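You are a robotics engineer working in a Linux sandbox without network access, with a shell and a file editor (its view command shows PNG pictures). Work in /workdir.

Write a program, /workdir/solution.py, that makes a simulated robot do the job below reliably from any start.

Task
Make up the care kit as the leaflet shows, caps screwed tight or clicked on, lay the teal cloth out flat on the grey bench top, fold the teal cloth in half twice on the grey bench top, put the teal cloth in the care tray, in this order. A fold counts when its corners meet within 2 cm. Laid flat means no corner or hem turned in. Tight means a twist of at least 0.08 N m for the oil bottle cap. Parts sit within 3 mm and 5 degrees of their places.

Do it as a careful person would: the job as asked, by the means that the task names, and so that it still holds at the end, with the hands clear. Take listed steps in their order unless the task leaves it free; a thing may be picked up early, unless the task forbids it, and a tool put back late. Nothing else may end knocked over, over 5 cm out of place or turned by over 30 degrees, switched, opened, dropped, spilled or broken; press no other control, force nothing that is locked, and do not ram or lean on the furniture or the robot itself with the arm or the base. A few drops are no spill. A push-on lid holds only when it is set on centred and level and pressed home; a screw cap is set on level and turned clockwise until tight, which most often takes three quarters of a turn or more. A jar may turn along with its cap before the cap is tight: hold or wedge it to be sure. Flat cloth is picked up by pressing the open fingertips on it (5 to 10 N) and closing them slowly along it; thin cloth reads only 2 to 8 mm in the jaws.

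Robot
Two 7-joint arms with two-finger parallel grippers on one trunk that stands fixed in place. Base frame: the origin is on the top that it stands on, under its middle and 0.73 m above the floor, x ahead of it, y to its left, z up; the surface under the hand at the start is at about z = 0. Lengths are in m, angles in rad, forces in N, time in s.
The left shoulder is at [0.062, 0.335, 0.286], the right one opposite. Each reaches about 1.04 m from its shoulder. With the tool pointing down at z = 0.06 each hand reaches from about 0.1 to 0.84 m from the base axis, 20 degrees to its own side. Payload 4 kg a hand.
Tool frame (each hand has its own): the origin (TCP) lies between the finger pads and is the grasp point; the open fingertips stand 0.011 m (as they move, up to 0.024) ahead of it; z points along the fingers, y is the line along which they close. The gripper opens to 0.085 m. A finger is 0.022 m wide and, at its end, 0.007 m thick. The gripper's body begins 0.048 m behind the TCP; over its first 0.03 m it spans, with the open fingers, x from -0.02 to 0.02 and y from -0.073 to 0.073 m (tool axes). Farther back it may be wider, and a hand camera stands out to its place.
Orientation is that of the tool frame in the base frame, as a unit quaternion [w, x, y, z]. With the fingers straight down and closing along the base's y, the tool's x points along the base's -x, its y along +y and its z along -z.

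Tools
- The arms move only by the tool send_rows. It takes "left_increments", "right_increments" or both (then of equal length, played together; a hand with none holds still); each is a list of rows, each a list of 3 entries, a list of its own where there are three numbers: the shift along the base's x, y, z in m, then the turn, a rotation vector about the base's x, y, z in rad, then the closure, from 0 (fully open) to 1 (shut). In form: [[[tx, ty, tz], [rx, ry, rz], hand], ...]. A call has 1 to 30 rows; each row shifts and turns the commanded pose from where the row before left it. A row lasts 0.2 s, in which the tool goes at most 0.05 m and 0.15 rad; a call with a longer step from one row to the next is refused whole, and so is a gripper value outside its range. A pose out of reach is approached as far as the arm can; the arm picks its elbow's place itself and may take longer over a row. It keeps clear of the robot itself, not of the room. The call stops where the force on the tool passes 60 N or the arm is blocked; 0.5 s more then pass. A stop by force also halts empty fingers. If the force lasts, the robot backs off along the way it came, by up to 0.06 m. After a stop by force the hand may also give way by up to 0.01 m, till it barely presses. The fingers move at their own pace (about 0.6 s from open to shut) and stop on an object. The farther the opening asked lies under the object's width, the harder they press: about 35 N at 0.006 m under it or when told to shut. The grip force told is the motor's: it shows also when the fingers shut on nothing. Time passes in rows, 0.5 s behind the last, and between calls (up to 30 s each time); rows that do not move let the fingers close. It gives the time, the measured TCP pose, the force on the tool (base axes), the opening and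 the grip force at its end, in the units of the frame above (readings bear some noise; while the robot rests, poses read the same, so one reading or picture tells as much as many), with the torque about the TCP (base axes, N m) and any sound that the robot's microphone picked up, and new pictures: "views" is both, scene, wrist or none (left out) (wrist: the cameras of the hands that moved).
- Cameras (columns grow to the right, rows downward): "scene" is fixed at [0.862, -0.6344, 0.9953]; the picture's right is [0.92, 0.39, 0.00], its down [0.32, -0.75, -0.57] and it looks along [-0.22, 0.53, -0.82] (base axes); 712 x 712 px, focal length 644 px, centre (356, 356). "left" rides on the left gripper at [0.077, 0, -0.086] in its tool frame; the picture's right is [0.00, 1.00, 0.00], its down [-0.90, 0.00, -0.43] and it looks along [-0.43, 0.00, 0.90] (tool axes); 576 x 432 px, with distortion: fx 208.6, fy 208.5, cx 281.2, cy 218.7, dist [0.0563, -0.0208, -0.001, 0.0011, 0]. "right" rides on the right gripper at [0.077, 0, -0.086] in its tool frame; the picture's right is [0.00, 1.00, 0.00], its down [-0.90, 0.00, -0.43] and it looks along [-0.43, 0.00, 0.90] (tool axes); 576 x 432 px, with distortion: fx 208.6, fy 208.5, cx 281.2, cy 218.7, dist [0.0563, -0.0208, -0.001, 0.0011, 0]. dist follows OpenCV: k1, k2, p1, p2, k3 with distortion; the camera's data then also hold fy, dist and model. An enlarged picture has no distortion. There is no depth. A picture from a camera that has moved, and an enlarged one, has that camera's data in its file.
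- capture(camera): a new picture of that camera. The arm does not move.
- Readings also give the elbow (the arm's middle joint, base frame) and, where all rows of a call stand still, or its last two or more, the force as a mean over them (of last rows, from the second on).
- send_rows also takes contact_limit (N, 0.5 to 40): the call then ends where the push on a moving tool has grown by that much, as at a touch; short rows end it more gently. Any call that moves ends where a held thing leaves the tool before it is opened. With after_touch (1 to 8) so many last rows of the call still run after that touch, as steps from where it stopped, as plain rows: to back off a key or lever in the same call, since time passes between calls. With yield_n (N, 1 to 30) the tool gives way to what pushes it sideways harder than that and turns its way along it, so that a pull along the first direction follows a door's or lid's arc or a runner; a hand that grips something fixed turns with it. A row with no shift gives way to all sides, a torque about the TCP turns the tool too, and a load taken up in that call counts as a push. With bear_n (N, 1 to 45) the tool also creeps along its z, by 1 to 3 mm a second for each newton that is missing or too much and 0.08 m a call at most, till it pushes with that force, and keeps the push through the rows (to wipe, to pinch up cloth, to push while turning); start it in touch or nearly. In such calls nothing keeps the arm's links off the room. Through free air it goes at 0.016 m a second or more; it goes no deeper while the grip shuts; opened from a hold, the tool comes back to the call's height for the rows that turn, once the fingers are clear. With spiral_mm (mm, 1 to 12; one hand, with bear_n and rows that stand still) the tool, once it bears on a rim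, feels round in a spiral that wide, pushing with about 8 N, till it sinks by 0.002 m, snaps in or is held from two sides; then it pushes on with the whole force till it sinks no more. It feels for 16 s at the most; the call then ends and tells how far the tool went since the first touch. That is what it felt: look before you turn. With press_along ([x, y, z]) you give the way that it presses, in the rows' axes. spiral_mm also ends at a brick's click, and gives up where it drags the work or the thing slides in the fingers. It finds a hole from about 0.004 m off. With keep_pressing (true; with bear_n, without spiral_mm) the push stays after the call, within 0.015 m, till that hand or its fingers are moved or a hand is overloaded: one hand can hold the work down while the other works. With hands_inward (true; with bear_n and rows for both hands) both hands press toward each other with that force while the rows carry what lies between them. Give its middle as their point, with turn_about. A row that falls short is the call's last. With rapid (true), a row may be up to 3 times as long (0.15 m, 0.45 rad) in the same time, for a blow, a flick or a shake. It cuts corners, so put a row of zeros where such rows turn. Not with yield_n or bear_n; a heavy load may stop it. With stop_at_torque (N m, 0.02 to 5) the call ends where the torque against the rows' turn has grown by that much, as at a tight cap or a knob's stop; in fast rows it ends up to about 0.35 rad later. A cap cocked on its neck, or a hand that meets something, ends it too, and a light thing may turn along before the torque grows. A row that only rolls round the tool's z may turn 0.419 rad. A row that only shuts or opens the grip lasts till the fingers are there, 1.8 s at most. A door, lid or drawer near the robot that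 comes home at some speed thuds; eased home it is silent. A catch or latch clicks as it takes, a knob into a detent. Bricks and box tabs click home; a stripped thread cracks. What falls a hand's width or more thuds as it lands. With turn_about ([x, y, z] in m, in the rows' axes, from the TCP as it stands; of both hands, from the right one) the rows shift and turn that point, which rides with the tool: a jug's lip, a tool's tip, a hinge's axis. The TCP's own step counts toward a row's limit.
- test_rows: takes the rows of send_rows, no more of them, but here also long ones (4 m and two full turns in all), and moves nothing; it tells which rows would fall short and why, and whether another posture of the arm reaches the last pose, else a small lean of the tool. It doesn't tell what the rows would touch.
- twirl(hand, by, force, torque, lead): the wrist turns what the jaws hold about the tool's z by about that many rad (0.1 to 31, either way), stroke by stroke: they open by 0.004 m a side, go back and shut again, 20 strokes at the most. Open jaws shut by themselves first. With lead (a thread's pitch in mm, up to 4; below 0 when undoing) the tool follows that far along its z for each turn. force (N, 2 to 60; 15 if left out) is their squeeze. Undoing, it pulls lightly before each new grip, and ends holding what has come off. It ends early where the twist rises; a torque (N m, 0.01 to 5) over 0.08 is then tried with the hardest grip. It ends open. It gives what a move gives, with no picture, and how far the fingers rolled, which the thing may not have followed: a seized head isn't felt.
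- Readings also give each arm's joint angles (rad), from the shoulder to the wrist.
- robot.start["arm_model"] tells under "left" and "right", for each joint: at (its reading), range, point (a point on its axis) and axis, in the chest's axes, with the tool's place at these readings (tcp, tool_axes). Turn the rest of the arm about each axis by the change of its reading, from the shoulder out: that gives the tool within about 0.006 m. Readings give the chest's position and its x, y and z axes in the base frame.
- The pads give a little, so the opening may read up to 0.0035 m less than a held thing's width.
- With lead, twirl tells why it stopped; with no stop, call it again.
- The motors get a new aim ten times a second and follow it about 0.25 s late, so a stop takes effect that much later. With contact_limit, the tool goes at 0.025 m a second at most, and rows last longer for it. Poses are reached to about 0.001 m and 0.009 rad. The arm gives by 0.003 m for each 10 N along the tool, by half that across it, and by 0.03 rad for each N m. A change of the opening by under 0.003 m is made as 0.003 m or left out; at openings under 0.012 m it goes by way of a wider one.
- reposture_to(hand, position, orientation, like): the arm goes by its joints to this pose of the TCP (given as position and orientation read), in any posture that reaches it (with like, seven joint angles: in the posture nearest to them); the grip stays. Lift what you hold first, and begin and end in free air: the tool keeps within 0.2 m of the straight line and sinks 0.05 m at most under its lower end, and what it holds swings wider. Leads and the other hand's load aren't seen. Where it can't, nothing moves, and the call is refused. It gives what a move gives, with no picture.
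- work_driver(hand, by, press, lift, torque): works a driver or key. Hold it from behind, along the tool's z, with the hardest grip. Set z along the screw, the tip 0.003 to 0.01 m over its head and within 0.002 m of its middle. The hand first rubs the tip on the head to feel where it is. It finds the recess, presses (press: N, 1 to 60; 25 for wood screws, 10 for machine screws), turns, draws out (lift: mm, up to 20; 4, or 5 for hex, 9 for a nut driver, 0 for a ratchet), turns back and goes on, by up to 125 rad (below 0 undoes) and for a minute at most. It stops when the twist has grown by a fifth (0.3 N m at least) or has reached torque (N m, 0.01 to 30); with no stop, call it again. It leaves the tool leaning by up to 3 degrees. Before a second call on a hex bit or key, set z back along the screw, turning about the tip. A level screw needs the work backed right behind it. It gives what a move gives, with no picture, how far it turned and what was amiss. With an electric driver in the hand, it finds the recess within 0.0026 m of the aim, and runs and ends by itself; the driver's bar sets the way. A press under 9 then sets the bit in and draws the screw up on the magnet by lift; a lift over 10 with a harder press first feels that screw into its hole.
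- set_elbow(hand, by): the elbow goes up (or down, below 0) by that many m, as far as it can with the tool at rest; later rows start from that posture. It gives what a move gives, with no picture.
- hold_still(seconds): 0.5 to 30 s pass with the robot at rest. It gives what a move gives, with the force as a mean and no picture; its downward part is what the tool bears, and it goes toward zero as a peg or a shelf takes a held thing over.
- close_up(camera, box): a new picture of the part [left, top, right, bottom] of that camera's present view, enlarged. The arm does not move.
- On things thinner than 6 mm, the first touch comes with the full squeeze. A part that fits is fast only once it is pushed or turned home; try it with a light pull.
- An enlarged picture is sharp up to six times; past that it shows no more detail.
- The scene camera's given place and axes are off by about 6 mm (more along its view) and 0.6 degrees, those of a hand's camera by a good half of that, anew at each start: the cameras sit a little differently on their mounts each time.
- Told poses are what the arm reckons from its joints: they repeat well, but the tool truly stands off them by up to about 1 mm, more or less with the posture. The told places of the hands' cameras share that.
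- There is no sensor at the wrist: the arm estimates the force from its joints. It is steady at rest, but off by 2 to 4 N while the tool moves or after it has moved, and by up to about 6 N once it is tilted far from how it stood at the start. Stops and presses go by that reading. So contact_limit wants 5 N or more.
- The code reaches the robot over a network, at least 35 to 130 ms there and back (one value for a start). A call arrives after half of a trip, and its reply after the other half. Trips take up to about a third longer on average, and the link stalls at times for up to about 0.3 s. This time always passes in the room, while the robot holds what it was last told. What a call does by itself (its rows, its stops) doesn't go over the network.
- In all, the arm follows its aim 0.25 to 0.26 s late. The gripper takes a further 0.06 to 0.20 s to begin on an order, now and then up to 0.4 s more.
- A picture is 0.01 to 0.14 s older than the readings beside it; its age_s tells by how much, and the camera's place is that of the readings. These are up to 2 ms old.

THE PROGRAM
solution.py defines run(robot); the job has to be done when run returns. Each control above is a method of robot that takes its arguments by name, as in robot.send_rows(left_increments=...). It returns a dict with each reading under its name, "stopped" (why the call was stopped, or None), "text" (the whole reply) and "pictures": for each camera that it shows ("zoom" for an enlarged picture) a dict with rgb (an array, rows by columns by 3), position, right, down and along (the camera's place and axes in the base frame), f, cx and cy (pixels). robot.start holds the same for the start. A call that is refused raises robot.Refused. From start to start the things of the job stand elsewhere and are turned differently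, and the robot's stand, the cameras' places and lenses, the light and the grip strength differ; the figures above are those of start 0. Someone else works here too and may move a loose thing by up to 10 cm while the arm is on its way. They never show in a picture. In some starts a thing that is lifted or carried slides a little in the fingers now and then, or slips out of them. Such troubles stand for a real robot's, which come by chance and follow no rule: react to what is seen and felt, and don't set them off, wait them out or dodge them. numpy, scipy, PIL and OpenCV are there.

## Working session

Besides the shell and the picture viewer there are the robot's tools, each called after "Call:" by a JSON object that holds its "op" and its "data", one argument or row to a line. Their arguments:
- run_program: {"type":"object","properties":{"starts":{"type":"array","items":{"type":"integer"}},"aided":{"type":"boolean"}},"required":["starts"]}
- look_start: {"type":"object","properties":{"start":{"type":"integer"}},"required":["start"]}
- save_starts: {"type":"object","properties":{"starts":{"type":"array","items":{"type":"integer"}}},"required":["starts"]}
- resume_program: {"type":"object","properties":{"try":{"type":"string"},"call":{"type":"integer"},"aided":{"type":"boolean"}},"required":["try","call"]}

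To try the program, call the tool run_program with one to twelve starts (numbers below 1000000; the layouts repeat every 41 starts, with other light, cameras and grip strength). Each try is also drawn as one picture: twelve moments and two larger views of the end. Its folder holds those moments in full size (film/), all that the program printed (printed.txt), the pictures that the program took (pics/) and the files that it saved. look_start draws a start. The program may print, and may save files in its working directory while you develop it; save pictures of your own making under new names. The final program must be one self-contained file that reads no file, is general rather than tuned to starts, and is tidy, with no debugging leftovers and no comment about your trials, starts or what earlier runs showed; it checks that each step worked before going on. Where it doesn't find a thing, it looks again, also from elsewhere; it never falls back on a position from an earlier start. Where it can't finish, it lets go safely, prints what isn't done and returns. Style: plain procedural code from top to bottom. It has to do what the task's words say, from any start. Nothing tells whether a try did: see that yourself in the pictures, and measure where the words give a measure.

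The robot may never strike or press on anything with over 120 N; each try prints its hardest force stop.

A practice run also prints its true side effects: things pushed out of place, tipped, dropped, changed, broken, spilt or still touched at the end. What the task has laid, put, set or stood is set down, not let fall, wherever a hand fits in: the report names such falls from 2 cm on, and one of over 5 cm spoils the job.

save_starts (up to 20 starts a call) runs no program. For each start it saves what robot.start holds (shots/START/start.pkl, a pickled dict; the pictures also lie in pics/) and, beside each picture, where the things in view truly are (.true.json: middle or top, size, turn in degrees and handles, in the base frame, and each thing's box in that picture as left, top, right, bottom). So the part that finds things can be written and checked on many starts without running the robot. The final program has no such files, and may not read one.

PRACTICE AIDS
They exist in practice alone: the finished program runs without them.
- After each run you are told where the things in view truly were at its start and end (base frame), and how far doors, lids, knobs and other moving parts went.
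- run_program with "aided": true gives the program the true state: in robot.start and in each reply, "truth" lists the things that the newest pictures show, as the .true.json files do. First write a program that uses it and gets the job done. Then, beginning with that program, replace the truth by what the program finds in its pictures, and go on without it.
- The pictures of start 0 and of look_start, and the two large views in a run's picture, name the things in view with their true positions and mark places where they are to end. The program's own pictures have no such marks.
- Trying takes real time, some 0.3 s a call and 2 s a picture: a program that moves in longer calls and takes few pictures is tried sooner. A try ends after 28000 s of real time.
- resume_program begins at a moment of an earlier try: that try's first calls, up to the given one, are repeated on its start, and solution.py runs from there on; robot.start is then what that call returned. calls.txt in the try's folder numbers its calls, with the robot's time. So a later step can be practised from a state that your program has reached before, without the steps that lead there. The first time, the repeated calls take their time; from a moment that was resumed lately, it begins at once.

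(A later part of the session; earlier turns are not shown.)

```bash
cd /workdir && cat src/bb_kit.py
```

```text
# ---------------------------------------------------------------- keeping clear

LOW = {OIL: 0.056, SOAP: 0.046, TIN: 0.0205, OIL_CAP: 0.003, SOAP_CAP: 0.004, LID: 0.0025}
BITE_OF = {OIL: 0.012, SOAP: 0.012, TIN: 0.007, OIL_CAP: 0.007, SOAP_CAP: 0.007, LID: 0.006}
BEARS_AT = {OIL: 0.006, SOAP: 0.006, TIN: 0.006, OIL_CAP: 0.0085, SOAP_CAP: 0.005, LID: 0.005}


def hand_points(gap):
    """Points on the fingers, the gripper's body, its camera and the wrist, in the tool's frame."""
    tip, half = reach_of_tips(gap), gap / 2
    fingers = [(x, s * (half + y), tip - back)
               for back, wide, thick in ((0, 0.011, 0.007), (0.012, 0.011, 0.012), (0.024, 0.011, 0.014), (0.036, 0.014, 0.024),
                                         (0.048, 0.02, 0.034))
               for x in (-wide, 0, wide) for y in (0, thick) for s in (-1, 1)]
    body = [(x, y, z) for x in (-0.02, 0.02) for y in np.linspace(-0.073, 0.073, 9) for z in (-0.048, -0.075)]
    camera = block((55, 80, 102), (-17, 17), (-73, -110)), block((50, 78), (-48, -16, 16, 48), (-130, -170))
    wrist = rings((-80, 43), (-130, 47), (-190, 48), (-250, 48), (-320, 60))[::4]
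    return np.vstack([fingers, body, *camera, wrist])


def off_box(points, c, R, low, high):
    q = (points - c) @ R
    out = np.maximum(vec(*low) - q, q - vec(*high))
    return np.linalg.norm(np.maximum(out, 0), axis=-1) + np.minimum(out.max(-1), 0)


def room(points, but=()):
    """The least distance from these points to anything that stands on the bench or beside it."""
    level = np.eye(3)
    boxes = [(0 * EZ, level, (0, 0.4, 0), (0.367, 0.77, 0.062)), (0 * EZ, level, (0, 0.42, 0), (0.345, 0.75, 0.13)),
             (vec(0.358, 0, 0), rot(-0.63 * EY), (-0.1, -0.11, 0), (0, 0.38, 0.34)),
             (0 * EZ, level, (0.69, 0.65, 0.28), (0.9, 0.9, 0.34))]
    if "board" in S and "board" not in but:
        boxes.append((*S["board"], (-0.125, -0.065, 0), (0.125, 0.065, 0.008)))
    if "tray" not in but:
        boxes += [(*S["tray"], low / 1000, high / 1000) for low, high in (
            (vec(-99, 59, 0), vec(99, 135, 24.4)), (vec(-99, -135, 0), vec(99, 59, 6)), (vec(-99, -135, 0), vec(-93, 59, 30)),
            (vec(93, -135, 0), vec(99, 59, 30)), (vec(-99, -135, 0), vec(99, -129, 30)))]
    gaps = [off_box(points, *box).min() for box in boxes] + [points[..., 2].min() + 0.004 * ("bench" in but)]
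    for name, (c, R) in S["things"].items():
        if name not in but:
            q, r = (points - c) @ R, RADIUS[name]
            if name != OIL:
                q = np.stack([np.hypot(q[..., 0], q[..., 1]), 0 * q[..., 0], q[..., 2]], -1)
            gaps.append(off_box(q, 0 * EZ, level, (-r, -r, 0), (r, r, HEIGHT[name])).min())
    return min(gaps)


def strain(h, p, R):
    """0 for a pose that is easy to reach, 1 at the edge of the reach."""
    span = arm_span(h, p, R)
    return max(0, (span - 0.66) / 0.055, (0.36 - span) / 0.07) ** 2


def travel(p, R, gap=None):
    """Takes the left hand to a pose by the lowest way that passes clear, going round things while it carries a part."""
    start, R0, load = S["left"]["aim"], S["left"]["aim_R"], S["held"]
    points, stops = hand_points(max(S["left"]["gap"], gap or 0)), []
    if load:
        points = np.vstack([points, S["grip"][0] + np.vstack(PIECES[load])[::3] @ S["grip"][1].T])
        stops = [c + far * heading(a) for c, far in ((p, 0.08), ((start + p) / 2, 0.09)) for a in np.arange(8) * np.pi / 4]
        stops = [q for q in stops if 0.41 < q[0] < 0.68 and (in_compartment(q) or S["tray"][0][1] < q[1] < 0.66)]
    turning, ways = 0.3 * roll_along("left", [(p, R)])[1][0], []
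    for z, stop, turn_at in itertools.product(np.arange(min(start[2], p[2]), 0.33, 0.012), [p] + stops, (1, 3)):
        high = max(z, p[2])
        corners = np.array([start, at(start, max(z, start[2])), at(stop, high if stop is p else z), at(stop, high), at(p, high), p])
        lengths = np.linalg.norm(np.diff(corners, axis=0), axis=1)
        lengths[turn_at] = max(lengths[turn_at], turning)
        ways.append((lengths @ (corners[1:, 2] + corners[:-1, 2]), corners[1:], [R0] * turn_at + [R] * (5 - turn_at)))
    for _, corners, axes in sorted(ways, key=lambda way: way[0]):
        legs = [{"left": (q, leaned("left", q, A) if q[2] > p[2] else A, gap), "speed": 0.18} for q, A in zip(corners, axes)]
        swept = rows_for(legs[:1] + [dict(leg, speed=0.08) for leg in legs[1:4]])["left"][len(rows_for(legs[:1])["left"]) - 1:]
        if room(np.array([q + points @ A.T for q, A, _ in swept]), [load]) > 0.011:
            break
    trace("WAY", corners[:4])
    return done(move(*[part for leg in legs for part in (leg, {})][:-1]))


# ---------------------------------------------------------------- looking for the parts

def look_round(h, centre, stations, radius):
    """Pictures of a spot from places round it, taken in the order that suits the wrist."""
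    if abs(wrap(yaw_of(S[h]["R"]) - stations[-1][3])) < abs(wrap(yaw_of(S[h]["R"]) - stations[0][3])):
        stations = stations[::-1]
    views = []
    if S[h]["p"][2] < 0.2:
        go(h, at(S[h]["p"], 0.22), down(yaw_of(S[h]["R"])) if S[h]["p"][2] > 0.12 else None)
    for x, y, z, yaw in stations:
        p = hand_for_eye(h, centre + vec(x, y, z), down(yaw))
        go(h, p, leaned(h, p, down(yaw)), None if S["held"] else OPEN)
        views.append(snap(h, centre, radius, 0.0))
    return views


def look_over_goods(shift):
    stations = ((-0.1, 0, 0.4, 0), (-0.02, 0.15, 0.4, -np.pi / 2), (0.07, 0, 0.4, -np.pi), (-0.02, -0.16, 0.4, -1.5 * np.pi))
    return look_round("left", GOODS + shift * EY, stations, 0.28)


def calibrate_left():
    """Finds the tray, and from its edges as seen from far and near the camera's true place on the hand."""
    for shift in (0, -0.16, 0.08):
        views = look_over_goods(shift)
        set_white(views)
        if find_tray(views, np.zeros(6)):
            near = [(*(0.04 * heading(yaw))[:2], 0.22, yaw) for yaw in (-0.25 * np.pi, -0.75 * np.pi, -1.25 * np.pi)]
            views += look_round("left", S["tray"][0], near, 0.18)
            if keep_tray(*fit_tray(*S["tray"], views, S["left"]["mount"])):
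                return
    raise Failed("the tray was not found")


def off_seat(name):
    """How far a part is beside its place, how far above it, and how far it leans."""
    c, R = S["things"][name]
    off = middle_of(name, c, R) - middle_of(name, *seat_of(name))
    return norm(off[:2]), off[2], np.arccos(min(R[2, 2], 1))


def is_home(name):
    beside, above, lean = off_seat(name)
    return beside < 0.003 and abs(above) < 0.002 and lean < 0.08 + 0.06 * (name in CLOSES)


def survey():
    """Finds the tray, the board and the parts anew, and looks again from elsewhere while something is missing."""
    missing = ["tray"]
    for shift in (0, 0.08, -0.16, -0.4):
        views = look_over_goods(shift)
        if "tray" in missing:
            if not find_tray(views):
                continue
            board = rectangle(views, "board", 0.008)
            if board:
                S["board"] = board[0], rot(EZ * board[1])
            missing = [name for name in (LID, OIL_CAP, SOAP_CAP, OIL, TIN, SOAP) if name != S["held"]]
        for name in missing:
            capped = any(CLOSES.get(cap) == name and off_seat(cap)[0] < 0.015 for cap in S["things"])
            if not (capped and name in S["placed"]):
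                find_part(name, views)
        missing = [name for name in missing if name not in S["things"]]
        if not missing:
            break
    trace("survey")
    if missing:
        raise Failed("not found: " + ", ".join(missing))
    S["placed"] = [name for name in S["placed"] if is_home(name)]


def follow(name):
    """Looks whether a loose part is still where it was, and takes its place anew from close by."""
    c, R = S["things"][name]
    v = snap("left", middle_of(name, c, R), 0.5 * np.hypot(HEIGHT[name], 2 * RADIUS[name]) + 0.012)
    upright = R[2, 2] > 0.9999
    loose = (0.004, 0.004, 1e-4, 1e-3, 1e-3, 0.1) if upright else (0.001, 0.001, 0.001, 0.01, 0.01, 0.02)
    c1, R1, merit = fit_part(name, c, R, [v], (0.004, 0.003, 0.002, 0.001, 0.001), loose)
    trace("FOLLOW", name, merit, 1000 * (c1 - c), np.degrees(rotvec(R1 @ R.T)))
    S["things"][name] = c1, R1
    return merit > 0.7


# ---------------------------------------------------------------- making up the kit

def grasp_on(name, side, lean, low, short):
    """The tool's pose in a part's own frame."""
    R = down(side, lean)
    hold = low + BITE_OF[name] * np.cos(lean) + 0.011 * abs(np.sin(lean))
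    bite = BITE_OF[name]
    if abs(lean) > 1:
        hold, bite = (low - 0.008 if name in (OIL, SOAP) else HEIGHT[name] / 2), 0.007
    return hold * EZ - (reach_of_tips(2 * RADIUS[name]) - bite + short) * R[:, 2], R


def tool_for(c, R):
    """The tool's pose that brings the part in the hand to the pose c, R."""
    axes = R @ S["grip"][1].T
    return c - axes @ S["grip"][0], axes


def ways_to_set(name, grasp, aside, before=()):
    """Poses for a part held in this grasp, on its seat or aside in the tray's compartment, the easiest first."""
    points, ways = grasp[0] + hand_points(2 * RADIUS[name] + 0.008) @ grasp[1].T, []
    stance = np.eye(3)
    if aside and grasp[1][2, 2] > -0.6:
        up = -unit(grasp[1][:, 2] * (1, 1, 0))
        stance = np.array([-EZ, np.cross(up, -EZ), up])
    for yaw in np.arange(0, 2 * np.pi, np.pi / 2 if name == OIL and not aside else np.pi / 12):
        c, R = seat_of(name)[0], S["tray"][1] @ rot(EZ * yaw) @ stance
        if aside:
            c = S["tray"][0] + S["tray"][1] @ vec(0, -0.04, 0.006) - at(R[:, 2], 0) * HEIGHT[name] / 2
            c = c + EZ * RADIUS[name] * (R[2, 2] < 0.5)
        p, axes = c + R @ grasp[0], R @ grasp[1]
        clear = room(c + points @ R.T, (name, "tray", CLOSES.get(name)))
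        most, turns = roll_along("left", [*before, (p, axes)])
        cost = 3 * strain("left", p + 0.035 * EZ, axes) + 300 * max(0, 0.012 - clear) + 0.06 * sum(turns) + 2 * max(0, most - 2.6)
        if aside:
            cost += 2 + (R[2, 2] < 0.5) * (5 + 3 * strain("left", c + 0.04 * (EZ + R[:, 2]), frame(-R[:, 2] - EZ, np.cross(R[:, 2], EZ))))
        elif name in CLOSES:
            cost += 0.5 * (axes[:, 1] @ S["tray"][1][:, 0]) ** 2 + 20 * max(0, 0.9 + axes[2, 2])
        else:
            cost += 0.9 * min(1, 3 * abs(np.sin(yaw) if name == OIL else wrap(yaw)))
        ways.append((cost, c, R))
    return sorted(ways, key=lambda way: way[0])


def ways_to_take(name):
    """Grasps that keep clear of all else, each with its cost and the opening to come in with."""
    c, R = S["things"][name]
    width, ways = 2 * RADIUS[name], []
    mine = [name, CLOSES.get(name)] if off_seat(name)[0] < 0.02 else [name]
    sides = np.arange(4) * np.pi / 2 if name == OIL else bearing(np.cross(R[2], EZ)) + np.arange(24) * np.pi / 12
    lows = (LOW[name], LOW[name] - 0.02) if name in (OIL, SOAP) else (LOW[name],)
    leans = np.radians([0, 12, -12, 24, -24, 36, -36, 48, -48, 90, -90, 132, -132])
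    for lean, side, low in itertools.product(leans, sides, lows):
        axes = R @ down(side, lean)
        tilt = np.arccos(min(-axes[2, 2], 1))
        if tilt > 0.96 or (low < LOW[name] and abs(lean) < 0.8):
            continue
        for short, slack in ((0, 0.02), (0, 0.009), (0.003, 0.02), (0.003, 0.009)):
            grasp = grasp_on(name, side, lean, low, short)
            p = c + R @ grasp[0]
            points = p + np.vstack([hand_points(width + slack), hand_points(width)[:60]]) @ axes.T
            clear = min(room(points, (*mine, "bench", "board")), room(points - 0.04 * axes[:, 2], mine), room(points, mine) + 0.004)
            if clear > 0.001:
                cost = min(lean ** 2 + 1.2 * abs(lean), 1.7) + 0.7 * tilt ** 2 + 0.7 * axes[2, 1] ** 2 + 150 * short + 20 * (LOW[name] - low)
                cost += 3 * strain("left", p - 0.06 * axes[:, 2], axes) + 500 * max(0, 0.006 - clear) + 20 * max(0, 0.02 - clear)
                ways.append((cost + 20 * (0.02 - slack), grasp, width + slack))
            if clear > 0.005:
                break
    return sorted(ways, key=lambda way: way[0])


def plan_grasp(name):
    """The grasp and opening that suit both taking a part and setting it down; and whether it has to go aside first."""
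    c, R = S["things"][name]
    plans = []
    for cost, grasp, gap in ways_to_take(name):
        if len(plans) > 8 and cost > min(plan[0] for plan in plans):
            break
        pose = c + R @ grasp[0], R @ grasp[1]
        for aside in (False, True) if grasp[1][2, 2] < -0.6 else (True,):
            futile = aside and in_compartment(c) and abs(R[2, 2] - (grasp[1][2, 2] < -0.6)) < 0.05
            plans.append((cost + 4 * futile + ways_to_set(name, grasp, aside, [pose])[0][0], grasp, gap, aside, pose))
    for cost, grasp, gap, aside, (p, axes) in sorted(plans, key=lambda plan: plan[0])[:8]:
        if reachable({"left": (p - 0.06 * axes[:, 2], axes)}, {"left": (p,)}):
            trace("PLAN", name, cost, np.degrees(np.arccos(-grasp[1][2, 2])), gap, aside, axes[:, 2], np.degrees(yaw_of(axes)))
            return grasp, gap, aside
    raise Failed("there is no way to take the " + name)


def holding(name):
    return abs(S["left"]["gap"] - 2 * RADIUS[name] + 0.002) < 0.005


def let_go(name, by=0.075):
    """Opens the left hand a little and draws it back along its fingers."""
    go("left", gap=2 * RADIUS[name] + 0.01)
    go("left", S["left"]["p"] - by * S["left"]["R"][:, 2], speed=0.15)
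    S["held"] = None


def take(name, grasp, gap):
    depth = ((np.vstack(PIECES[name]) - grasp[0]) @ -grasp[1][:, 2]).max()
    for back in (depth + 0.085, depth + 0.04, 0):
        c, R = S["things"][name]
        axes = R @ grasp[1]
        p = c + R @ grasp[0] - back * axes[:, 2]
        if back > depth + 0.05:
            arrived = travel(p, leaned("left", p, axes), gap)
        else:
            arrived = done(go("left", p, axes, speed=0.15 if back else 0.1))
        if not arrived or (back and not follow(name)):
            go("left", S["left"]["p"] - 0.05 * S["left"]["R"][:, 2])
            return False
    go("left", gap=0.0)
    trace("GRIP", name, S["left"]["gap"], S["left"]["force"])
    if not holding(name):
        let_go(name)
        return False
    p, axes = S["left"]["p"], S["left"]["R"]
    own = frame(axes.T @ R[:, 2] * (1, 0, 1), grasp[1][1])
    height = (p - c) @ R[:, 2]
    S["grip"] = axes.T @ (c + R[:, 2] * height - p) * (1, 0, 1) - own[:, 2] * height, own
    S["held"] = name
    del S["things"][name]
    return True


def in_hand():
    return S["left"]["p"] + S["left"]["R"] @ S["grip"][0], S["left"]["R"] @ S["grip"][1]


def check_grip(name):
    """Looks how the part sits in the fingers; only a clear slide is let change more than its sideways place."""
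    c, R = in_hand()
    v = snap("left", middle_of(name, c, R), 0.5 * np.hypot(HEIGHT[name], 2 * RADIUS[name]) + 0.012)
    across = abs(R.T @ S["left"]["R"][:, 1]) * (1, 1, 0)
    fine = (0.003, 0.002, 0.001, 0.0007)
    near = fit_part(name, c, R, [v], (0.004, *fine), (0.003, 0.003, 0.0003, 1e-5, 1e-5, 0.005))
    loose = (*(0.008 - 0.006 * across), *(0.005 + 0.15 * across))
    free = max((fit_part(name, c - drop * EZ, R, [v], (0.006, 0.004, *fine), loose) for drop in (0, 0.006, 0.012)), key=lambda t: t[2])
    shift = norm(middle_of(name, *free[:2]) - middle_of(name, *near[:2]))
    tilt = HEIGHT[name] * norm(free[1][:, 2] - R[:, 2])
    slid = free[2] > near[2] + 0.2 and max(shift, tilt) > 0.003
    trace("INHAND", name, near[2], 1000 * (near[0] - c), free[2], 1000 * (free[0] - c), np.degrees(rotvec(free[1] @ R.T)), slid)
    c, R, _ = free if slid else near
    trace("img", "hand", drawn(v, name, c, R))
    S["grip"] = S["left"]["R"].T @ (c - S["left"]["p"]), S["left"]["R"].T @ R


def steer(c, R):
    """Brings the part in the hand to a pose, making up for what the arm falls short by."""
    p, axes = tool_for(c, R)
    left = S["left"]
    go("left", left["aim"] + p - left["p"], axes @ left["R"].T @ left["aim_R"], speed=0.1)


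def best_way(name, aside):
    return ways_to_set(name, (-S["grip"][1].T @ S["grip"][0], S["grip"][1].T), aside)[0][1:]


def set_aside(name):
    """Sets the part in the hand down in the tray's compartment, from where it can be taken anew."""
    c, R = best_way(name, True)
    if travel(*tool_for(c + 0.035 * EZ, R)):
        go("left", S["left"]["aim"] - 0.045 * EZ, contact_limit=6)
    S["things"][name] = in_hand()
    let_go(name)


def push_down(force, rows=8, **options):
    """Pushes straight down with a force for a while, and eases off again."""
    move({"left": (), "rows": rows}, bear_n=force, press_along=[0, 0, -1], **options)
    go("left", S["left"]["p"] + EZ * 0.00025 * max(S["left"]["force"][2], 0))
    resync("left")


def clicked():
    return "snap" in S["heard"] or "click" in S["heard"]


def set_in(name):
    """Carries the part in the hand to its place and lowers it till it bears; tells whether it went in."""
    own = S["tray"][1].T @ best_way(name, False)[1]
    depth = SUNK.get(name, RIM - 0.006)

    def above(height):
        return seat_of(name)[0] + EZ * (depth + height), S["tray"][1] @ own

    def went_in():
        trace("DEPTH", name, 1000 * (in_hand()[0] - seat_of(name)[0]))
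        return in_hand()[0][2] - seat_of(name)[0][2] < BEARS_AT[name] or clicked()

    if not travel(*tool_for(*above(0.018))) or not holding(name):
        return False
    check_grip(name)
    S["things"][name] = in_hand()
    v = snap("left", at(seat_of(name)[0], RIM), 0.11, 0.0)
    old=S["tray"][0]
    seen = keep_tray(*fit(tray_edges, *S["tray"], [v], (0.004, 0.003, 0.002, 0.001, 0.0007), (0.005, 0.005, 0.0003, 1e-4, 1e-4, 0.03)))
    trace("MOVED", 1000*(S["tray"][0]-old))
    del S["things"][name]
    if not seen:
        survey()
        return False
    for height in (0.005, 0.003):
        steer(*above(height))
    trace("AIM", 1000 * (in_hand()[0] - above(height)[0]), np.degrees(rotvec(in_hand()[1] @ above(0)[1].T)))
    S["heard"] = ""
    go("left", S["left"]["aim"] - EZ * (depth + 0.006), contact_limit=8)
    if holding(name) and not went_in():
        push_down(10, 2, spiral_mm=2.5)
    if holding(name) and not went_in():
        go("left", S["left"]["p"] + 0.02 * EZ, speed=0.1)
        return False
    return holding(name)


def press_home(name):
    """Presses a cap that sits on its container home with the shut fingertips."""
    top = seat_of(name)[0] + EZ * (HEIGHT[name] + reach_of_tips(0))
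    if not travel(top + 0.015 * EZ, down(yaw_of(S["left"]["R"])), 0.0):
        return False
    S["heard"] = ""
    go("left", top - 0.004 * EZ, contact_limit=6)
    for force in (20, 36):
        if not clicked():
            push_down(force)
    height = S["left"]["p"][2] - top[2]
    trace("PRESS", name, clicked(), 1000 * height)
    go("left", S["left"]["p"] + 0.04 * EZ)
    return clicked() or height < 0.001


def screw_tight():
    """Takes the oil bottle's cap from straight above and turns it till the twist rises."""
    cap = middle_of(OIL_CAP, *S["things"][OIL_CAP])
    p = cap + EZ * (grasp_on(OIL_CAP, 0, 0, LOW[OIL_CAP], 0)[0][2] - HEIGHT[OIL_CAP] / 2)
    R, gap = down(yaw_of(S["left"]["R"])), 2 * RADIUS[OIL_CAP] + 0.01
    if norm(S["left"]["p"] - p) > 0.03 and not travel(p + 0.04 * EZ, R, gap):
        return False
    go("left", p, R, gap, speed=0.1)
    to_go = 2 * np.pi * off_seat(OIL_CAP)[1] / 0.003
    for by in (float(np.clip(to_go, 1.5, 11.5)), 1.5, 1.5, 1.5, 1.5, 1.5):
        reply = note(S["robot"].twirl(hand="left", by=by, force=20, torque=0.13, lead=3))
        resync("left")
        S["left"]["grip"] = closure(S["left"]["gap"])
        trace("TWIRL", reply["fingers rolled"], reply["stopped"], S["left"]["p"])
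        if reply["stopped"]:
            break
    let_go(OIL_CAP)
    return "twist" in (reply["stopped"] or "")


def put_in_place(name):
    """One go at a part; tells whether it felt as it should."""
    beside, above, lean = off_seat(name)
    if name in CLOSES and beside < 0.003 and above < BEARS_AT[name] and lean < 0.14:
        return screw_tight() if name == OIL_CAP else press_home(name)
    grasp, gap, aside = plan_grasp(name)
    if not take(name, grasp, gap):
        return False
    if aside or not any(holding(name) and set_in(name) for _ in range(3)):
        set_aside(name) if holding(name) else let_go(name)
        return False
    S["things"][name] = in_hand()
    if name == OIL_CAP:
        S["things"][name] = at(seat_of(name)[0], min(in_hand()[0][2], seat_of(name)[0][2] + 0.006)), seat_of(name)[1]
        go("left", gap=2 * RADIUS[name] + 0.01)
        return screw_tight()
    if name in CLOSES and not clicked():
        push_down(17)
    let_go(name)
    return name not in CLOSES or clicked() or press_home(name)


def ready_arms():
    move({h: (at(S[h]["p"], 0.33), None, OPEN) for h in HANDS}, {"right": (vec(0.45, -0.22, 0.33), down(-np.pi / 2))})
    if abs(S["left"]["q"][0] - 0.5) > 0.8 or S["left"]["q"][6] > 0:
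        x, y, z, w = Rotation.from_matrix(down(-np.pi)).as_quat()
        note(S["robot"].reposture_to(hand="left", position=[0.5, 0.42, 0.33], orientation=[w, x, y, z],
                                     like=[0.4, 0.4, 0.5, 1.5, -0.2, 1.3, 0.3]))
        resync("left")


def make_kit():
    """Stands the containers in their pockets and closes them; each part counts once it is both felt and seen home."""
    calibrate_left()
    for _ in range(24):
        survey()
        todo = [name for name in (TIN, OIL, SOAP, OIL_CAP, SOAP_CAP, LID) if name not in S["placed"]]
        if not todo:
            return
        if put_in_place(todo[0]):
            S["placed"].append(todo[0])
    raise Failed("not in place: " + ", ".join(todo))
```

```bash
cd /workdir && cat src/b_sight.py src/b_things.py
```

```text
# ---------------------------------------------------------------- fitting shapes to pictures

def rings(*levels, square=0.0):
    """The corners of a convex piece, from (height, radius) pairs in mm; square pushes each quarter outward."""
    a = (np.arange(48) + 0.5) * np.pi / 24
    x, y = np.cos(a), np.sin(a)
    return np.vstack([np.column_stack([r * x + square * np.sign(x), r * y + square * np.sign(y), z + 0 * a])
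                      for z, r in levels]) / 1000


def along_loop(points, way, step):
    """Points at even steps round a closed loop, measured along its image "way"; gives their segments too."""
    run = np.r_[0, np.cumsum(np.linalg.norm(np.roll(way, -1, 0) - way, axis=1))]
    place = np.interp(np.arange(step / 2, run[-1], step), run, np.arange(len(run)))
    k = place.astype(int) % len(points)
    return points[k] + (place % 1)[:, None] * (np.roll(points, -1, 0) - points)[k], k


def hull_in(v, points):
    """The outline of a convex piece in a picture: its corners' numbers, their pixels and the outward normals."""
    uv = project(v, points)
    order = cv2.convexHull(uv.astype(np.float32), returnPoints=False)[:, 0]
    sides = np.roll(uv[order], -1, 0) - uv[order]
    return order, uv[order], sides[:, ::-1] * (1, -1) / (np.linalg.norm(sides, axis=1)[:, None] + 1e-9)


def covered(pixels, hull, margin):
    _, uv, normals = hull
    return (pixels @ normals.T - (uv * normals).sum(1)).max(1) < margin


def silhouette(pieces, c, R, v):
    """Points of a thing's outline in its own frame, with the outward normals in the picture."""
    hulls = [hull_in(v, c + piece @ R.T) for piece in pieces]
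    step = max(2.0, 0.0015 * v["f"] / norm(c - v["p"]))
    points, normals = [], []
    for piece, hull in zip(pieces, hulls):
        P, k = along_loop(piece[hull[0]], hull[1], step)
        keep = np.ones(len(P), bool)
        for other in hulls:
            if other is not hull and np.ptp(piece[:, 2]) > 0:
                keep &= ~covered(project(v, c + P @ R.T), other, 0.2)
        points.append(P[keep])
        normals.append(hull[2][k][keep])
    return np.vstack(points), np.vstack(normals)


def sample(image, uv):
    return cv2.remap(image, uv.astype(np.float32), None, cv2.INTER_LINEAR, borderMode=cv2.BORDER_REPLICATE)


def in_picture(v, uv, margin=3):
    return ((uv > margin) & (uv < vec(*v["rgb"].shape[1::-1]) - margin - 1)).all(-1)


def smooth(v):
    if "smooth" not in v:
        v["smooth"] = cv2.GaussianBlur(v["rgb"].astype(np.float32), (0, 0), 0.7)
    return v["smooth"]


def nearest_edges(image, uv, normals, reach):
    """Looks across each pixel for a strong edge nearby; gives the way to it and how clear it is, from 0 to 1."""
    step = max(0.5, reach / 16)
    offsets = np.arange(-int(reach / step) - 3, int(reach / step) + 4) * step
    line = sample(image, uv[:, None] + offsets[:, None] * normals[:, None])
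    if line.ndim == 2:
        change = np.maximum(line[:, :-4] - line[:, 4:], 0)
    else:
        jump = line[:, :-4] - line[:, 4:]
        change = np.linalg.norm(jump - 0.5 * jump.mean(2, keepdims=True), axis=2)
    before, here, after = change[:, :-2], change[:, 1:-1], change[:, 2:]
    merit = np.sqrt(here) * ((here >= before) & (here >= after)) * (1 - 0.6 * (offsets[3:-3] / reach) ** 2)
    k = (np.arange(len(uv)), merit.argmax(1))
    shift = 0.5 * (before - after)[k] / np.minimum((before - 2 * here + after)[k], -1e-6)
    return offsets[3:-3][k[1]] + step * np.clip(shift, -1, 1), np.clip((here[k] - 3) / 12, 0, 1) * (merit[k] > 0)


def fit(edges, c, R, views, reaches, loose, image=smooth, mount=None):
    """Moves a thing from the pose c, R till its edges lie on those of the pictures.

    reaches: how far to look in each round. loose: how far the pose may stray, along and about its own axes.
    With mount, the camera's place on the hand is fitted too. Gives the pose, the share of the edges seen, the mount.
    """
    spans = np.r_[loose, [] if mount is None else [0.004] * 3 + [0.007] * 3]
    x = np.r_[np.zeros(6), [] if mount is None else mount] / spans

    def state(x):
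        x = x * spans
        return c + R @ x[:3], R @ rot(x[3:6]), views if mount is None else [mounted(v, x[6:]) for v in views]

    def gaps(x):
        c1, R1, posed = state(x)
        return np.concatenate([((project(posed[k], c1 + P @ R1.T) - goal) * normals).sum(1)
                               for k, P, normals, goal, _, _ in matches])

    for reach in reaches:
        c1, R1, posed = state(x)
        matches = []
        for k, v in enumerate(posed):
            P, normals = edges(c1, R1, v)
            uv = project(v, c1 + P @ R1.T)
            keep = in_picture(v, uv) & ((c1 + P @ R1.T - v["p"]) @ v["R"][:, 2] > 0.03)
            if keep.sum() > 5:
                pixels = max(2.0, reach * v["f"] / ((c1 - v["p"]) @ v["R"][:, 2]))
                way, clear = nearest_edges(image(views[k]), uv[keep], normals[keep], pixels)
                matches.append((k, P[keep], normals[keep], uv[keep] + way[:, None] * normals[keep], clear, pixels / 4 + 0 * way))
        if not matches:
            return c, R, 0.0, mount
        clear, scale = (np.concatenate([m[i] for m in matches]) for i in (4, 5))
        r = gaps(x)
        J = np.column_stack([(gaps(x + 1e-3 * e) - r) / 1e-3 for e in np.eye(len(x))])
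        change = 0 * x
        for _ in range(5):
            w = 0.2 * clear / scale ** 2 / (1 + ((r + J @ change) / scale) ** 2)
            change = -np.linalg.solve(J.T * w @ J + np.eye(len(x)), J.T @ (w * r) + x)
        x = x + change
    seen = float(np.mean(clear * (abs(gaps(x)) < 1.5 * scale)))
    return state(x)[:2] + (seen, None if mount is None else (x * spans)[6:])


# ---------------------------------------------------------------- the things and where they are

OIL, SOAP, TIN, OIL_CAP, SOAP_CAP, LID = NAMES = (
    "oil bottle", "soap bottle", "tin", "oil bottle cap", "soap bottle cap", "tin lid")
PIECES = {
    OIL: [rings((0, 0.1), (1.2, 2.8), (4, 4), (81, 4), (83.7, 2.8), (84.9, 0.1), square=16.9),
          rings((84.9, 17.7), (93.2, 10.7)), rings((93.2, 10.7), (105.2, 10.7))],
    SOAP: [rings((0, 17), (1, 18), (72.4, 18), (79.3, 16.1)), rings((79.3, 8), (88.4, 8), (92.4, 4.1))],
    TIN: [rings((0, 26.4), (0.7, 27.1), (26.3, 27.1), (27, 26.4)), rings((40.2, 24))],
    OIL_CAP: [rings((0, 14.35), (16.1, 14.35), (16.7, 13.8))],
    SOAP_CAP: [rings((0, 13), (18.1, 13), (18.8, 12.3))],
    LID: [rings((0, 27.2), (12.8, 27.2), (13.4, 26.7))]}
HEIGHT = {name: pieces[-1][:, 2].max() for name, pieces in PIECES.items()}
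RADIUS = {name: pieces[0][:, 0].max() for name, pieces in PIECES.items()}
POCKET = {OIL: vec(-0.06416, 0.09705, 0.006), SOAP: vec(-0.00506, 0.09705, 0.006), TIN: vec(0.05798, 0.09705, 0.006)}
CLOSES = {OIL_CAP: OIL, SOAP_CAP: SOAP, LID: TIN}
LABEL = {OIL: (0.04, 0.55, -1, 0.25), SOAP: (0.063, 1.3, -1, -0.22), TIN: (0.018, 1.17, 1, 0.6)}
SUNK = {OIL_CAP: 0.013, SOAP_CAP: 0.013, LID: 0.0105}
RIM = 0.0244
GOODS = vec(0.55, 0.42, 0)


def tray_lines():
    """Points on the tray's upper edges: place, direction, the way that the face under it looks, that face's height."""
    lines = []
    straight = [((-97, -135), (97, -135), 30, 30), ((91, -129.4), (-91, -129.4), 30, 24),
                ((97, 135), (-97, 135), 24.4, 24), ((-91, 59.2), (91, 59.2), 24.4, 18),
                ((98.9, -133), (98.9, 56), 30, 30), ((93.3, 56), (93.3, -127), 30, 24),
                ((-98.9, 56), (-98.9, -133), 30, 30), ((-93.3, -127), (-93.3, 56), 30, 24),
                ((98.9, 63), (98.9, 133), 24.4, 24), ((-98.9, 133), (-98.9, 63), 24.4, 24)]
    for name, radius, count in ((OIL, 30.68, 4), (SOAP, 18.7, 40), (TIN, 27.7, 60)):
        corners = [1000 * POCKET[name] + radius * heading(-(k + 0.5) * 2 * np.pi / count) for k in range(count + 1)]
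        straight += [(a, b, 24.4, 18) for a, b in zip(corners, corners[1:])]
    for a, b, z, depth in straight:
        a, b = at(a, z) / 1000, at(b, z) / 1000
        n = round(norm(b - a) / 0.003)
        lines += [np.r_[a + (b - a) * (k + 0.5) / n, unit(b - a), np.cross(unit(b - a), EZ), depth / 1000] for k in range(n)]
    return np.array(lines)


def block(xs, ys, zs):
    return np.array([(x, y, z) for x in xs for y in ys for z in zs]) / 1000


TRAY_LINES = tray_lines()
TRAY_PIECES = [block((-99, 99), (-135, 59), (0, 30)), block((-99, 99), (59, 135), (0, 24.4))]


def unhidden(points, v, things):
    """Which points lie clear of these things' outlines in the picture."""
    keep, uv = np.ones(len(points), bool), project(v, points)
    for name, (c, R) in things.items():
        if (c - v["p"]) @ v["R"][:, 2] > 0.02:
            keep &= ~covered(uv, hull_in(v, c + np.vstack(PIECES[name]) @ R.T), 3)
    return keep


def tray_edges(c, R, v):
    P = c + TRAY_LINES[:, :3] @ R.T
    uv = project(v, P)
    way = project(v, P + 0.001 * TRAY_LINES[:, 3:6] @ R.T) - uv
    normals = way[:, ::-1] * (1, -1) / (np.linalg.norm(way, axis=1)[:, None] + 1e-9)
    face_shows = ((v["p"] - P) * (TRAY_LINES[:, 6:9] @ R.T)).sum(1) > 0
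    face_width = abs(((project(v, P - TRAY_LINES[:, 9:] * EZ) - uv) * normals).sum(1))
    keep = (~face_shows | (face_width > 5)) & unhidden(P, v, S["things"])
    return TRAY_LINES[keep, :3], normals[keep]


def edges_of(name, above=-1.0):
    """A part's outline, less what lies under the height above or behind a nearer part.

    Of the tin it is that of the wax, and of the lid, once it is up by the wax, that of its top.
    """
    def edges(c, R, v):
        pieces = [rings((13.2, 26.9))] if name == LID and c[2] > 0.028 else PIECES[name][name == TIN:]
        P, normals = silhouette(pieces, c, R, v)
        world = c + P @ R.T
        far = norm(middle_of(name, c, R) - v["p"])
        nearer = {n: pose for n, pose in S["things"].items() if n != name and norm(middle_of(n, *pose) - v["p"]) < far}
        keep = (world[:, 2] > above) & unhidden(world, v, nearer)
        return P[keep], normals[keep]
    return edges


def middle_of(name, c, R):
    return c + R[:, 2] * HEIGHT[name] / 2


def set_white(views):
    """Takes the commonest colour on the bench as this camera's grey."""
    plans = [plan_view(v, vec(0.55, v["p"][1], 0), 0.17, pitch=0.004, image=smooth(v) + 2) for v in views]
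    colours = np.vstack([flat[seen] for flat, seen in plans])
    warmth = np.log(colours[:, 0] / colours[:, 2])
    counts, bounds = np.histogram(warmth, 200, (-1, 1))
    common = bounds[np.argmax(ndimage.gaussian_filter1d(counts * 1.0, 1.5))] + 0.005
    S[views[0]["camera"]]["white"] = np.median(colours[abs(warmth - common) < 0.04], 0)


def tinted(v, name):
    """Where the picture shows the colour of a thing."""
    if "tints" not in v:
        r, light, b = np.moveaxis(np.log((smooth(v) + 2) / S[v["camera"]]["white"]), -1, 0)
        red, blue = r - light, b - light
        around = cv2.medianBlur(np.ascontiguousarray(v["rgb"][..., 1]), int(0.1 * min(v["f"], 1200)) * 2 + 1)
        amber = red > np.minimum(0.11 - 0.55 * np.minimum(blue, 0), 0.44)
        yellow = (blue < -0.1 - 1.7 * red) & (blue < -0.35) & (red > 0.03) & (red < 0.32)
        gold = yellow & (blue < -0.9 + 0.5 * np.maximum(light - 0.4, 0))
        v["tints"] = {
            OIL: amber, TIN: yellow & ~gold & (light > 0), LID: yellow,
            SOAP: (abs(red) < 0.06) & (abs(blue + 0.02) < 0.07) & (smooth(v)[..., 1] > 1.17 * around) & (light > 0.12),
            OIL_CAP: (red < -0.17) & (blue < -0.13) & (blue < 0.35 * red), SOAP_CAP: (blue > 0.3) & (red < -0.15),
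            "tray": (red > 0.1) & (blue < -0.15) & ~amber & ~yellow,
            "board": (red < -0.09) & (red > -0.27) & (blue > 0.08) & (blue < 0.26),
            "cloth": (red < -0.24) & (abs(blue) < 0.26) & (blue > 0.35 * red) & (blue < -0.4 * red) & (light > -2.3)}
    return v["tints"][name].astype(np.float32)


def rectangle(views, name, z):
    """The middle of the largest patch of a colour at the height z, and the heading of its long sides."""
    plans = [plan_view(v, vec(0.55, 0.35, 0), 0.42, z, 0.002, tinted(v, name)) for v in views]
    share = sum(flat for flat, _ in plans) / np.maximum(sum(seen * 1.0 for _, seen in plans), 1)
    mask = cv2.morphologyEx((share > 0.55).astype(np.uint8), cv2.MORPH_OPEN, np.ones((3, 3), np.uint8))
    mask[:100], mask[310:] = 0, 0
    mask = cv2.morphologyEx(mask, cv2.MORPH_CLOSE, np.ones((9, 9), np.uint8))
    contours, _ = cv2.findContours(mask, cv2.RETR_EXTERNAL, cv2.CHAIN_APPROX_NONE)
    if not contours:
        return None
    middle, (a, b), angle = cv2.minAreaRect(np.ascontiguousarray(max(contours, key=cv2.contourArea)[..., ::-1]))
    return vec(0.131, -0.069, 0) + 0.002 * at(middle, 0), np.radians(angle + 90 * (b > a))


def fit_tray(c, R, views, mount=None):
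    return fit(tray_edges, c, R, views, (0.004, 0.003, 0.002, 0.002, 0.001, 0.0005), (0.02, 0.02, 0.001, 1e-4, 1e-4, 0.1), mount=mount)


def keep_tray(c, R, seen, mount, camera="left"):
    """Takes a fit of the tray as its place if enough of its edges were seen."""
    trace("TRAY", c, bearing(R[:, 0]), seen, mount)
    if seen > 0.5:
        S["tray"] = c, rot(EZ * bearing(R[:, 0]))
        S["things"].update({name: seat_of(name) for name in S["placed"]})
        if mount is not None:
            S[camera]["mount"] = mount
    return seen > 0.5


def find_tray(views, mount=None):
    """Fits the tray's outline to its colour, then its edges; with mount, the camera's place on the hand too."""
    rough = rectangle(views, "tray", 0.025)
    if rough is None:
        return False
    tries = []
    for k in range(4):
        c, R, _, moved = fit(lambda c, R, v: silhouette(TRAY_PIECES, c, R, v), rough[0], rot(EZ * (rough[1] + k * np.pi / 2)), views,
                             (0.02, 0.012, 0.006, 0.004), (0.02, 0.02, 0.001, 1e-4, 1e-4, 0.1), lambda v: 30 * tinted(v, "tray"), mount)
        tries.append(fit_tray(at(c, 0), R, views, moved))
    return keep_tray(*max(tries, key=lambda t: t[2]))


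def seat_of(name):
    """The pose of a part in its place."""
    c, R = S["tray"]
    base = CLOSES.get(name, name)
    return c + R @ POCKET[base] + EZ * (HEIGHT[base] - SUNK[name] if name in CLOSES else 0), R


def likely_places(views, name, count):
    """The places where the views agree best on a patch of the part's colour."""
    middle = min(0.38, np.mean([v["p"][1] for v in views]))
    points = np.stack(np.meshgrid(np.arange(0.345, 0.765, 0.005), np.arange(-0.38, 0.38, 0.005) + middle,
                                  np.arange(0.01, 0.125, 0.008), indexing="ij"), -1).reshape(-1, 3)
    votes, voters = np.zeros(len(points)), np.zeros(len(points))
    for v in views:
        mask = tinted(v, name)
        for other, (c, R) in S["things"].items():
            if other != name:
                cv2.fillConvexPoly(mask, hull_in(v, c + np.vstack(PIECES[other]) @ R.T)[1].round().astype(np.int32), 0)
        size = 0.5 * RADIUS[name] * v["f"] / (v["p"][2] - 0.03)
        uv = project(v, points)
        inside = in_picture(v, uv) & ((points - v["p"]) @ v["R"][:, 2] > 0.05)
        column, row = uv[inside].round().astype(int).T
        votes[inside] += np.sqrt(np.maximum(cv2.GaussianBlur(mask, (0, 0), size), 0))[row, column]
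        voters += inside
    votes, places = votes / np.maximum(voters, len(views) - 0.5), []
    while len(places) < count and votes.max() > 0.3:
        places.append(points[votes.argmax()])
        votes[np.linalg.norm((points - places[-1]) * (1, 1, 0.4), axis=1) < 0.035] = 0
    return places


def yellowness(v):
    return 60 * (smooth(v) / S[v["camera"]]["white"]) @ vec(1, 0, -1).astype(np.float32)


def colour_fit(name, c, R, views):
    """How much more of the part's colour lies just inside its outline than just outside."""
    gains = []
    for v in views:
        P, normals = edges_of(name)(c, R, v)
        uv = project(v, c + P @ R.T)
        keep = in_picture(v, uv)
        if keep.sum() > 5:
            across = np.array([-0.002, 0.002])[:, None] * v["f"] / norm(c - v["p"])
            gains.append(sample(tinted(v, name), uv[keep, None] + across * normals[keep, None]) @ (1, -1))
    return float(np.concatenate(gains).mean()) if gains else 0.0


def fit_part(name, c, R, views, reaches, loose=(0.01, 0.01, 0.01, 0.3, 0.3, 0.4), above=-1.0):
    """Gives the fitted pose and its merit: over 1 for a clear fit, under 0.6 for a false one."""
    loose = [*loose[:5], loose[5] if name == OIL else 1e-4]
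    c, R, seen, _ = fit(edges_of(name, above), c, R, views, reaches, loose, yellowness if name == TIN else smooth)
    return c, R, seen + 0.5 * colour_fit(name, c, R, views)


def in_compartment(p):
    q = (p - S["tray"][0]) @ S["tray"][1]
    return abs(q[0]) < 0.093 and -0.129 < q[1] < 0.059


def settled(name, c, R, views):
    """A part that stands all but upright on the bench, the board or the tray's floor stands just so."""
    floor = S["tray"][0][2] + (0.006 if in_compartment(c) else 0.008 * (c[2] > 0.004))
    if R[2, 2] < np.cos(0.085) or abs(c[2] - floor) > 0.002:
        return c, R
    c = at(middle_of(name, c, R), floor)
    return fit_part(name, c, frame(EZ, R[:, 1]), views, (0.002, 0.001, 0.001), (0.01, 0.01, 1e-4, 1e-3, 1e-3, 0.4))[:2]


def colours_on(name, points, normals, v):
    """The logarithms of the colours at points of a part's surface, and how squarely each is seen."""
    facing = ((v["p"] - points) * normals).sum(1) / np.linalg.norm(v["p"] - points, axis=1)
    uv = project(v, points)
    others = {n: pose for n, pose in S["things"].items() if n != name and norm(middle_of(n, *pose) - v["p"]) < norm(points[0] - v["p"])}
    colours = np.log((sample(smooth(v), uv[None])[0] + 2) / S[v["camera"]]["white"])
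    return colours, np.maximum(facing - 0.05, 0) * in_picture(v, uv) * unhidden(points, v, others)


def right_way_round(name, c, R, views):
    """Turns a part's own frame so that a label faces along its -y and a cap's dark, open end along its -z."""
    turns = np.arange(120) * np.pi / 60
    around = np.array([heading(a) for a in turns])
    if name in CLOSES:
        evidence = 0.0
        for v in views:
            for end in (1, -1):
                face = middle_of(name, c, R) + end * R[:, 2] * HEIGHT[name] / 2
                ring, weight = colours_on(name, face + 0.85 * RADIUS[name] * around @ R.T, end * R[:, 2], v)
                core, _ = colours_on(name, face + 0.3 * RADIUS[name] * around @ R.T, end * R[:, 2], v)
                evidence += end * weight.mean() * (np.median(ring.max(1)) - np.median(core.max(1)) - 0.2)
        trace("MOUTH", name, evidence)
        return (c + R[:, 2] * HEIGHT[name], R * (1, -1, -1)) if evidence > 0.02 else (c, R)
    height, half, sign, warmth = LABEL[name]
    normals = around.round() * (abs(around) > 0.71) if name == OIL else around
    surface = RADIUS[name] * around / (abs(around).max(1)[:, None] if name == OIL else 1) + height * EZ
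    votes = np.zeros(len(turns))
    for v in views:
        rounds = [colours_on(name, c + (surface + z * EZ) @ R.T, normals @ R.T, v) for z in np.arange(-3, 4) * 0.002]
        votes += rounds[3][1] * np.clip(np.max([sign * (colours @ (1, 0, -1) - warmth) for colours, _ in rounds], 0) / 0.12, -1, 1)
    choices = turns[::30] if name == OIL else turns
    apart = abs(wrap(turns - choices[:, None]))
    label = choices[np.argmax(((apart < half) | (name == OIL) & (apart > np.pi - half)) @ votes)]
    return c, R @ rot(EZ * (label + np.pi / 2))


def search_for(name, views):
    """Tries the part standing, leaning and lying at the places of its colour; gives the best fit."""
    tilts = (0.8, np.pi / 2) if name in (OIL, SOAP) else (np.pi / 2,)
    stances = [rot(EZ * yaw) for yaw in (0, 0.5, 1)] + [rot(EZ * a) @ rot(EY * tilt) for tilt in tilts for a in np.arange(12) * np.pi / 6]
    shows = HEIGHT[name] * {OIL: 0.5, SOAP: 0.6, TIN: 1.0}.get(name, 0.7)
    best = (None, None, 0.0)
    for place in likely_places(views, name, 3):
        tries = []
        for R in stances:
            c = place - shows * R[:, 2]
            c = c - EZ * ((c + PIECES[name][0] @ R.T)[:, 2].min() - 0.004) * (place[2] < shows + 0.04)
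            if name != SOAP:
                c, R, _, _ = fit(edges_of(name), c, R, views, (0.016, 0.01, 0.006),
                                 [0.015] * 3 + [0.05, 0.05, 0.4 if name == OIL else 1e-4], lambda v: 30 * tinted(v, name))
            tries.append(fit_part(name, c, R, views, (0.012, 0.008, 0.005, 0.003) if name == SOAP else (0.003,)))
        for c, R, _ in sorted(tries, key=lambda t: -t[2])[:4]:
            for slide in (0, -0.012, 0.012, -0.024, 0.024) if name in (OIL, SOAP) else (0,):
                found = fit_part(name, c + slide * R[:, 2], R, views, (0.006, 0.004, 0.003, 0.002, 0.001))
                best = max(best, found, key=lambda t: t[2])
        if best[2] > 0.95:
            break
    return best


def find_part(name, views):
    """Looks for a part where it was last, and else all over the pictures."""
    best = (None, None, 0.0)
    if name in S["things"]:
        c, R = S["things"].pop(name)
        best = fit_part(name, c, R, views, (0.004, 0.003, 0.002, 0.001), above=(RIM + 0.002) * (name in S["placed"]))
    if best[2] < 0.95:
        best = max(best, search_for(name, views), key=lambda t: t[2])
    if best[2] > 0.6:
        c, R = best[:2]
        if name not in S["placed"]:
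            c, R = right_way_round(name, *fit_part(name, c, R, views, (0.002, 0.001, 0.001))[:2], views)
            c, R = settled(name, c, R, views)
        S["things"][name] = c, R
    trace("found", name, best[2])
```

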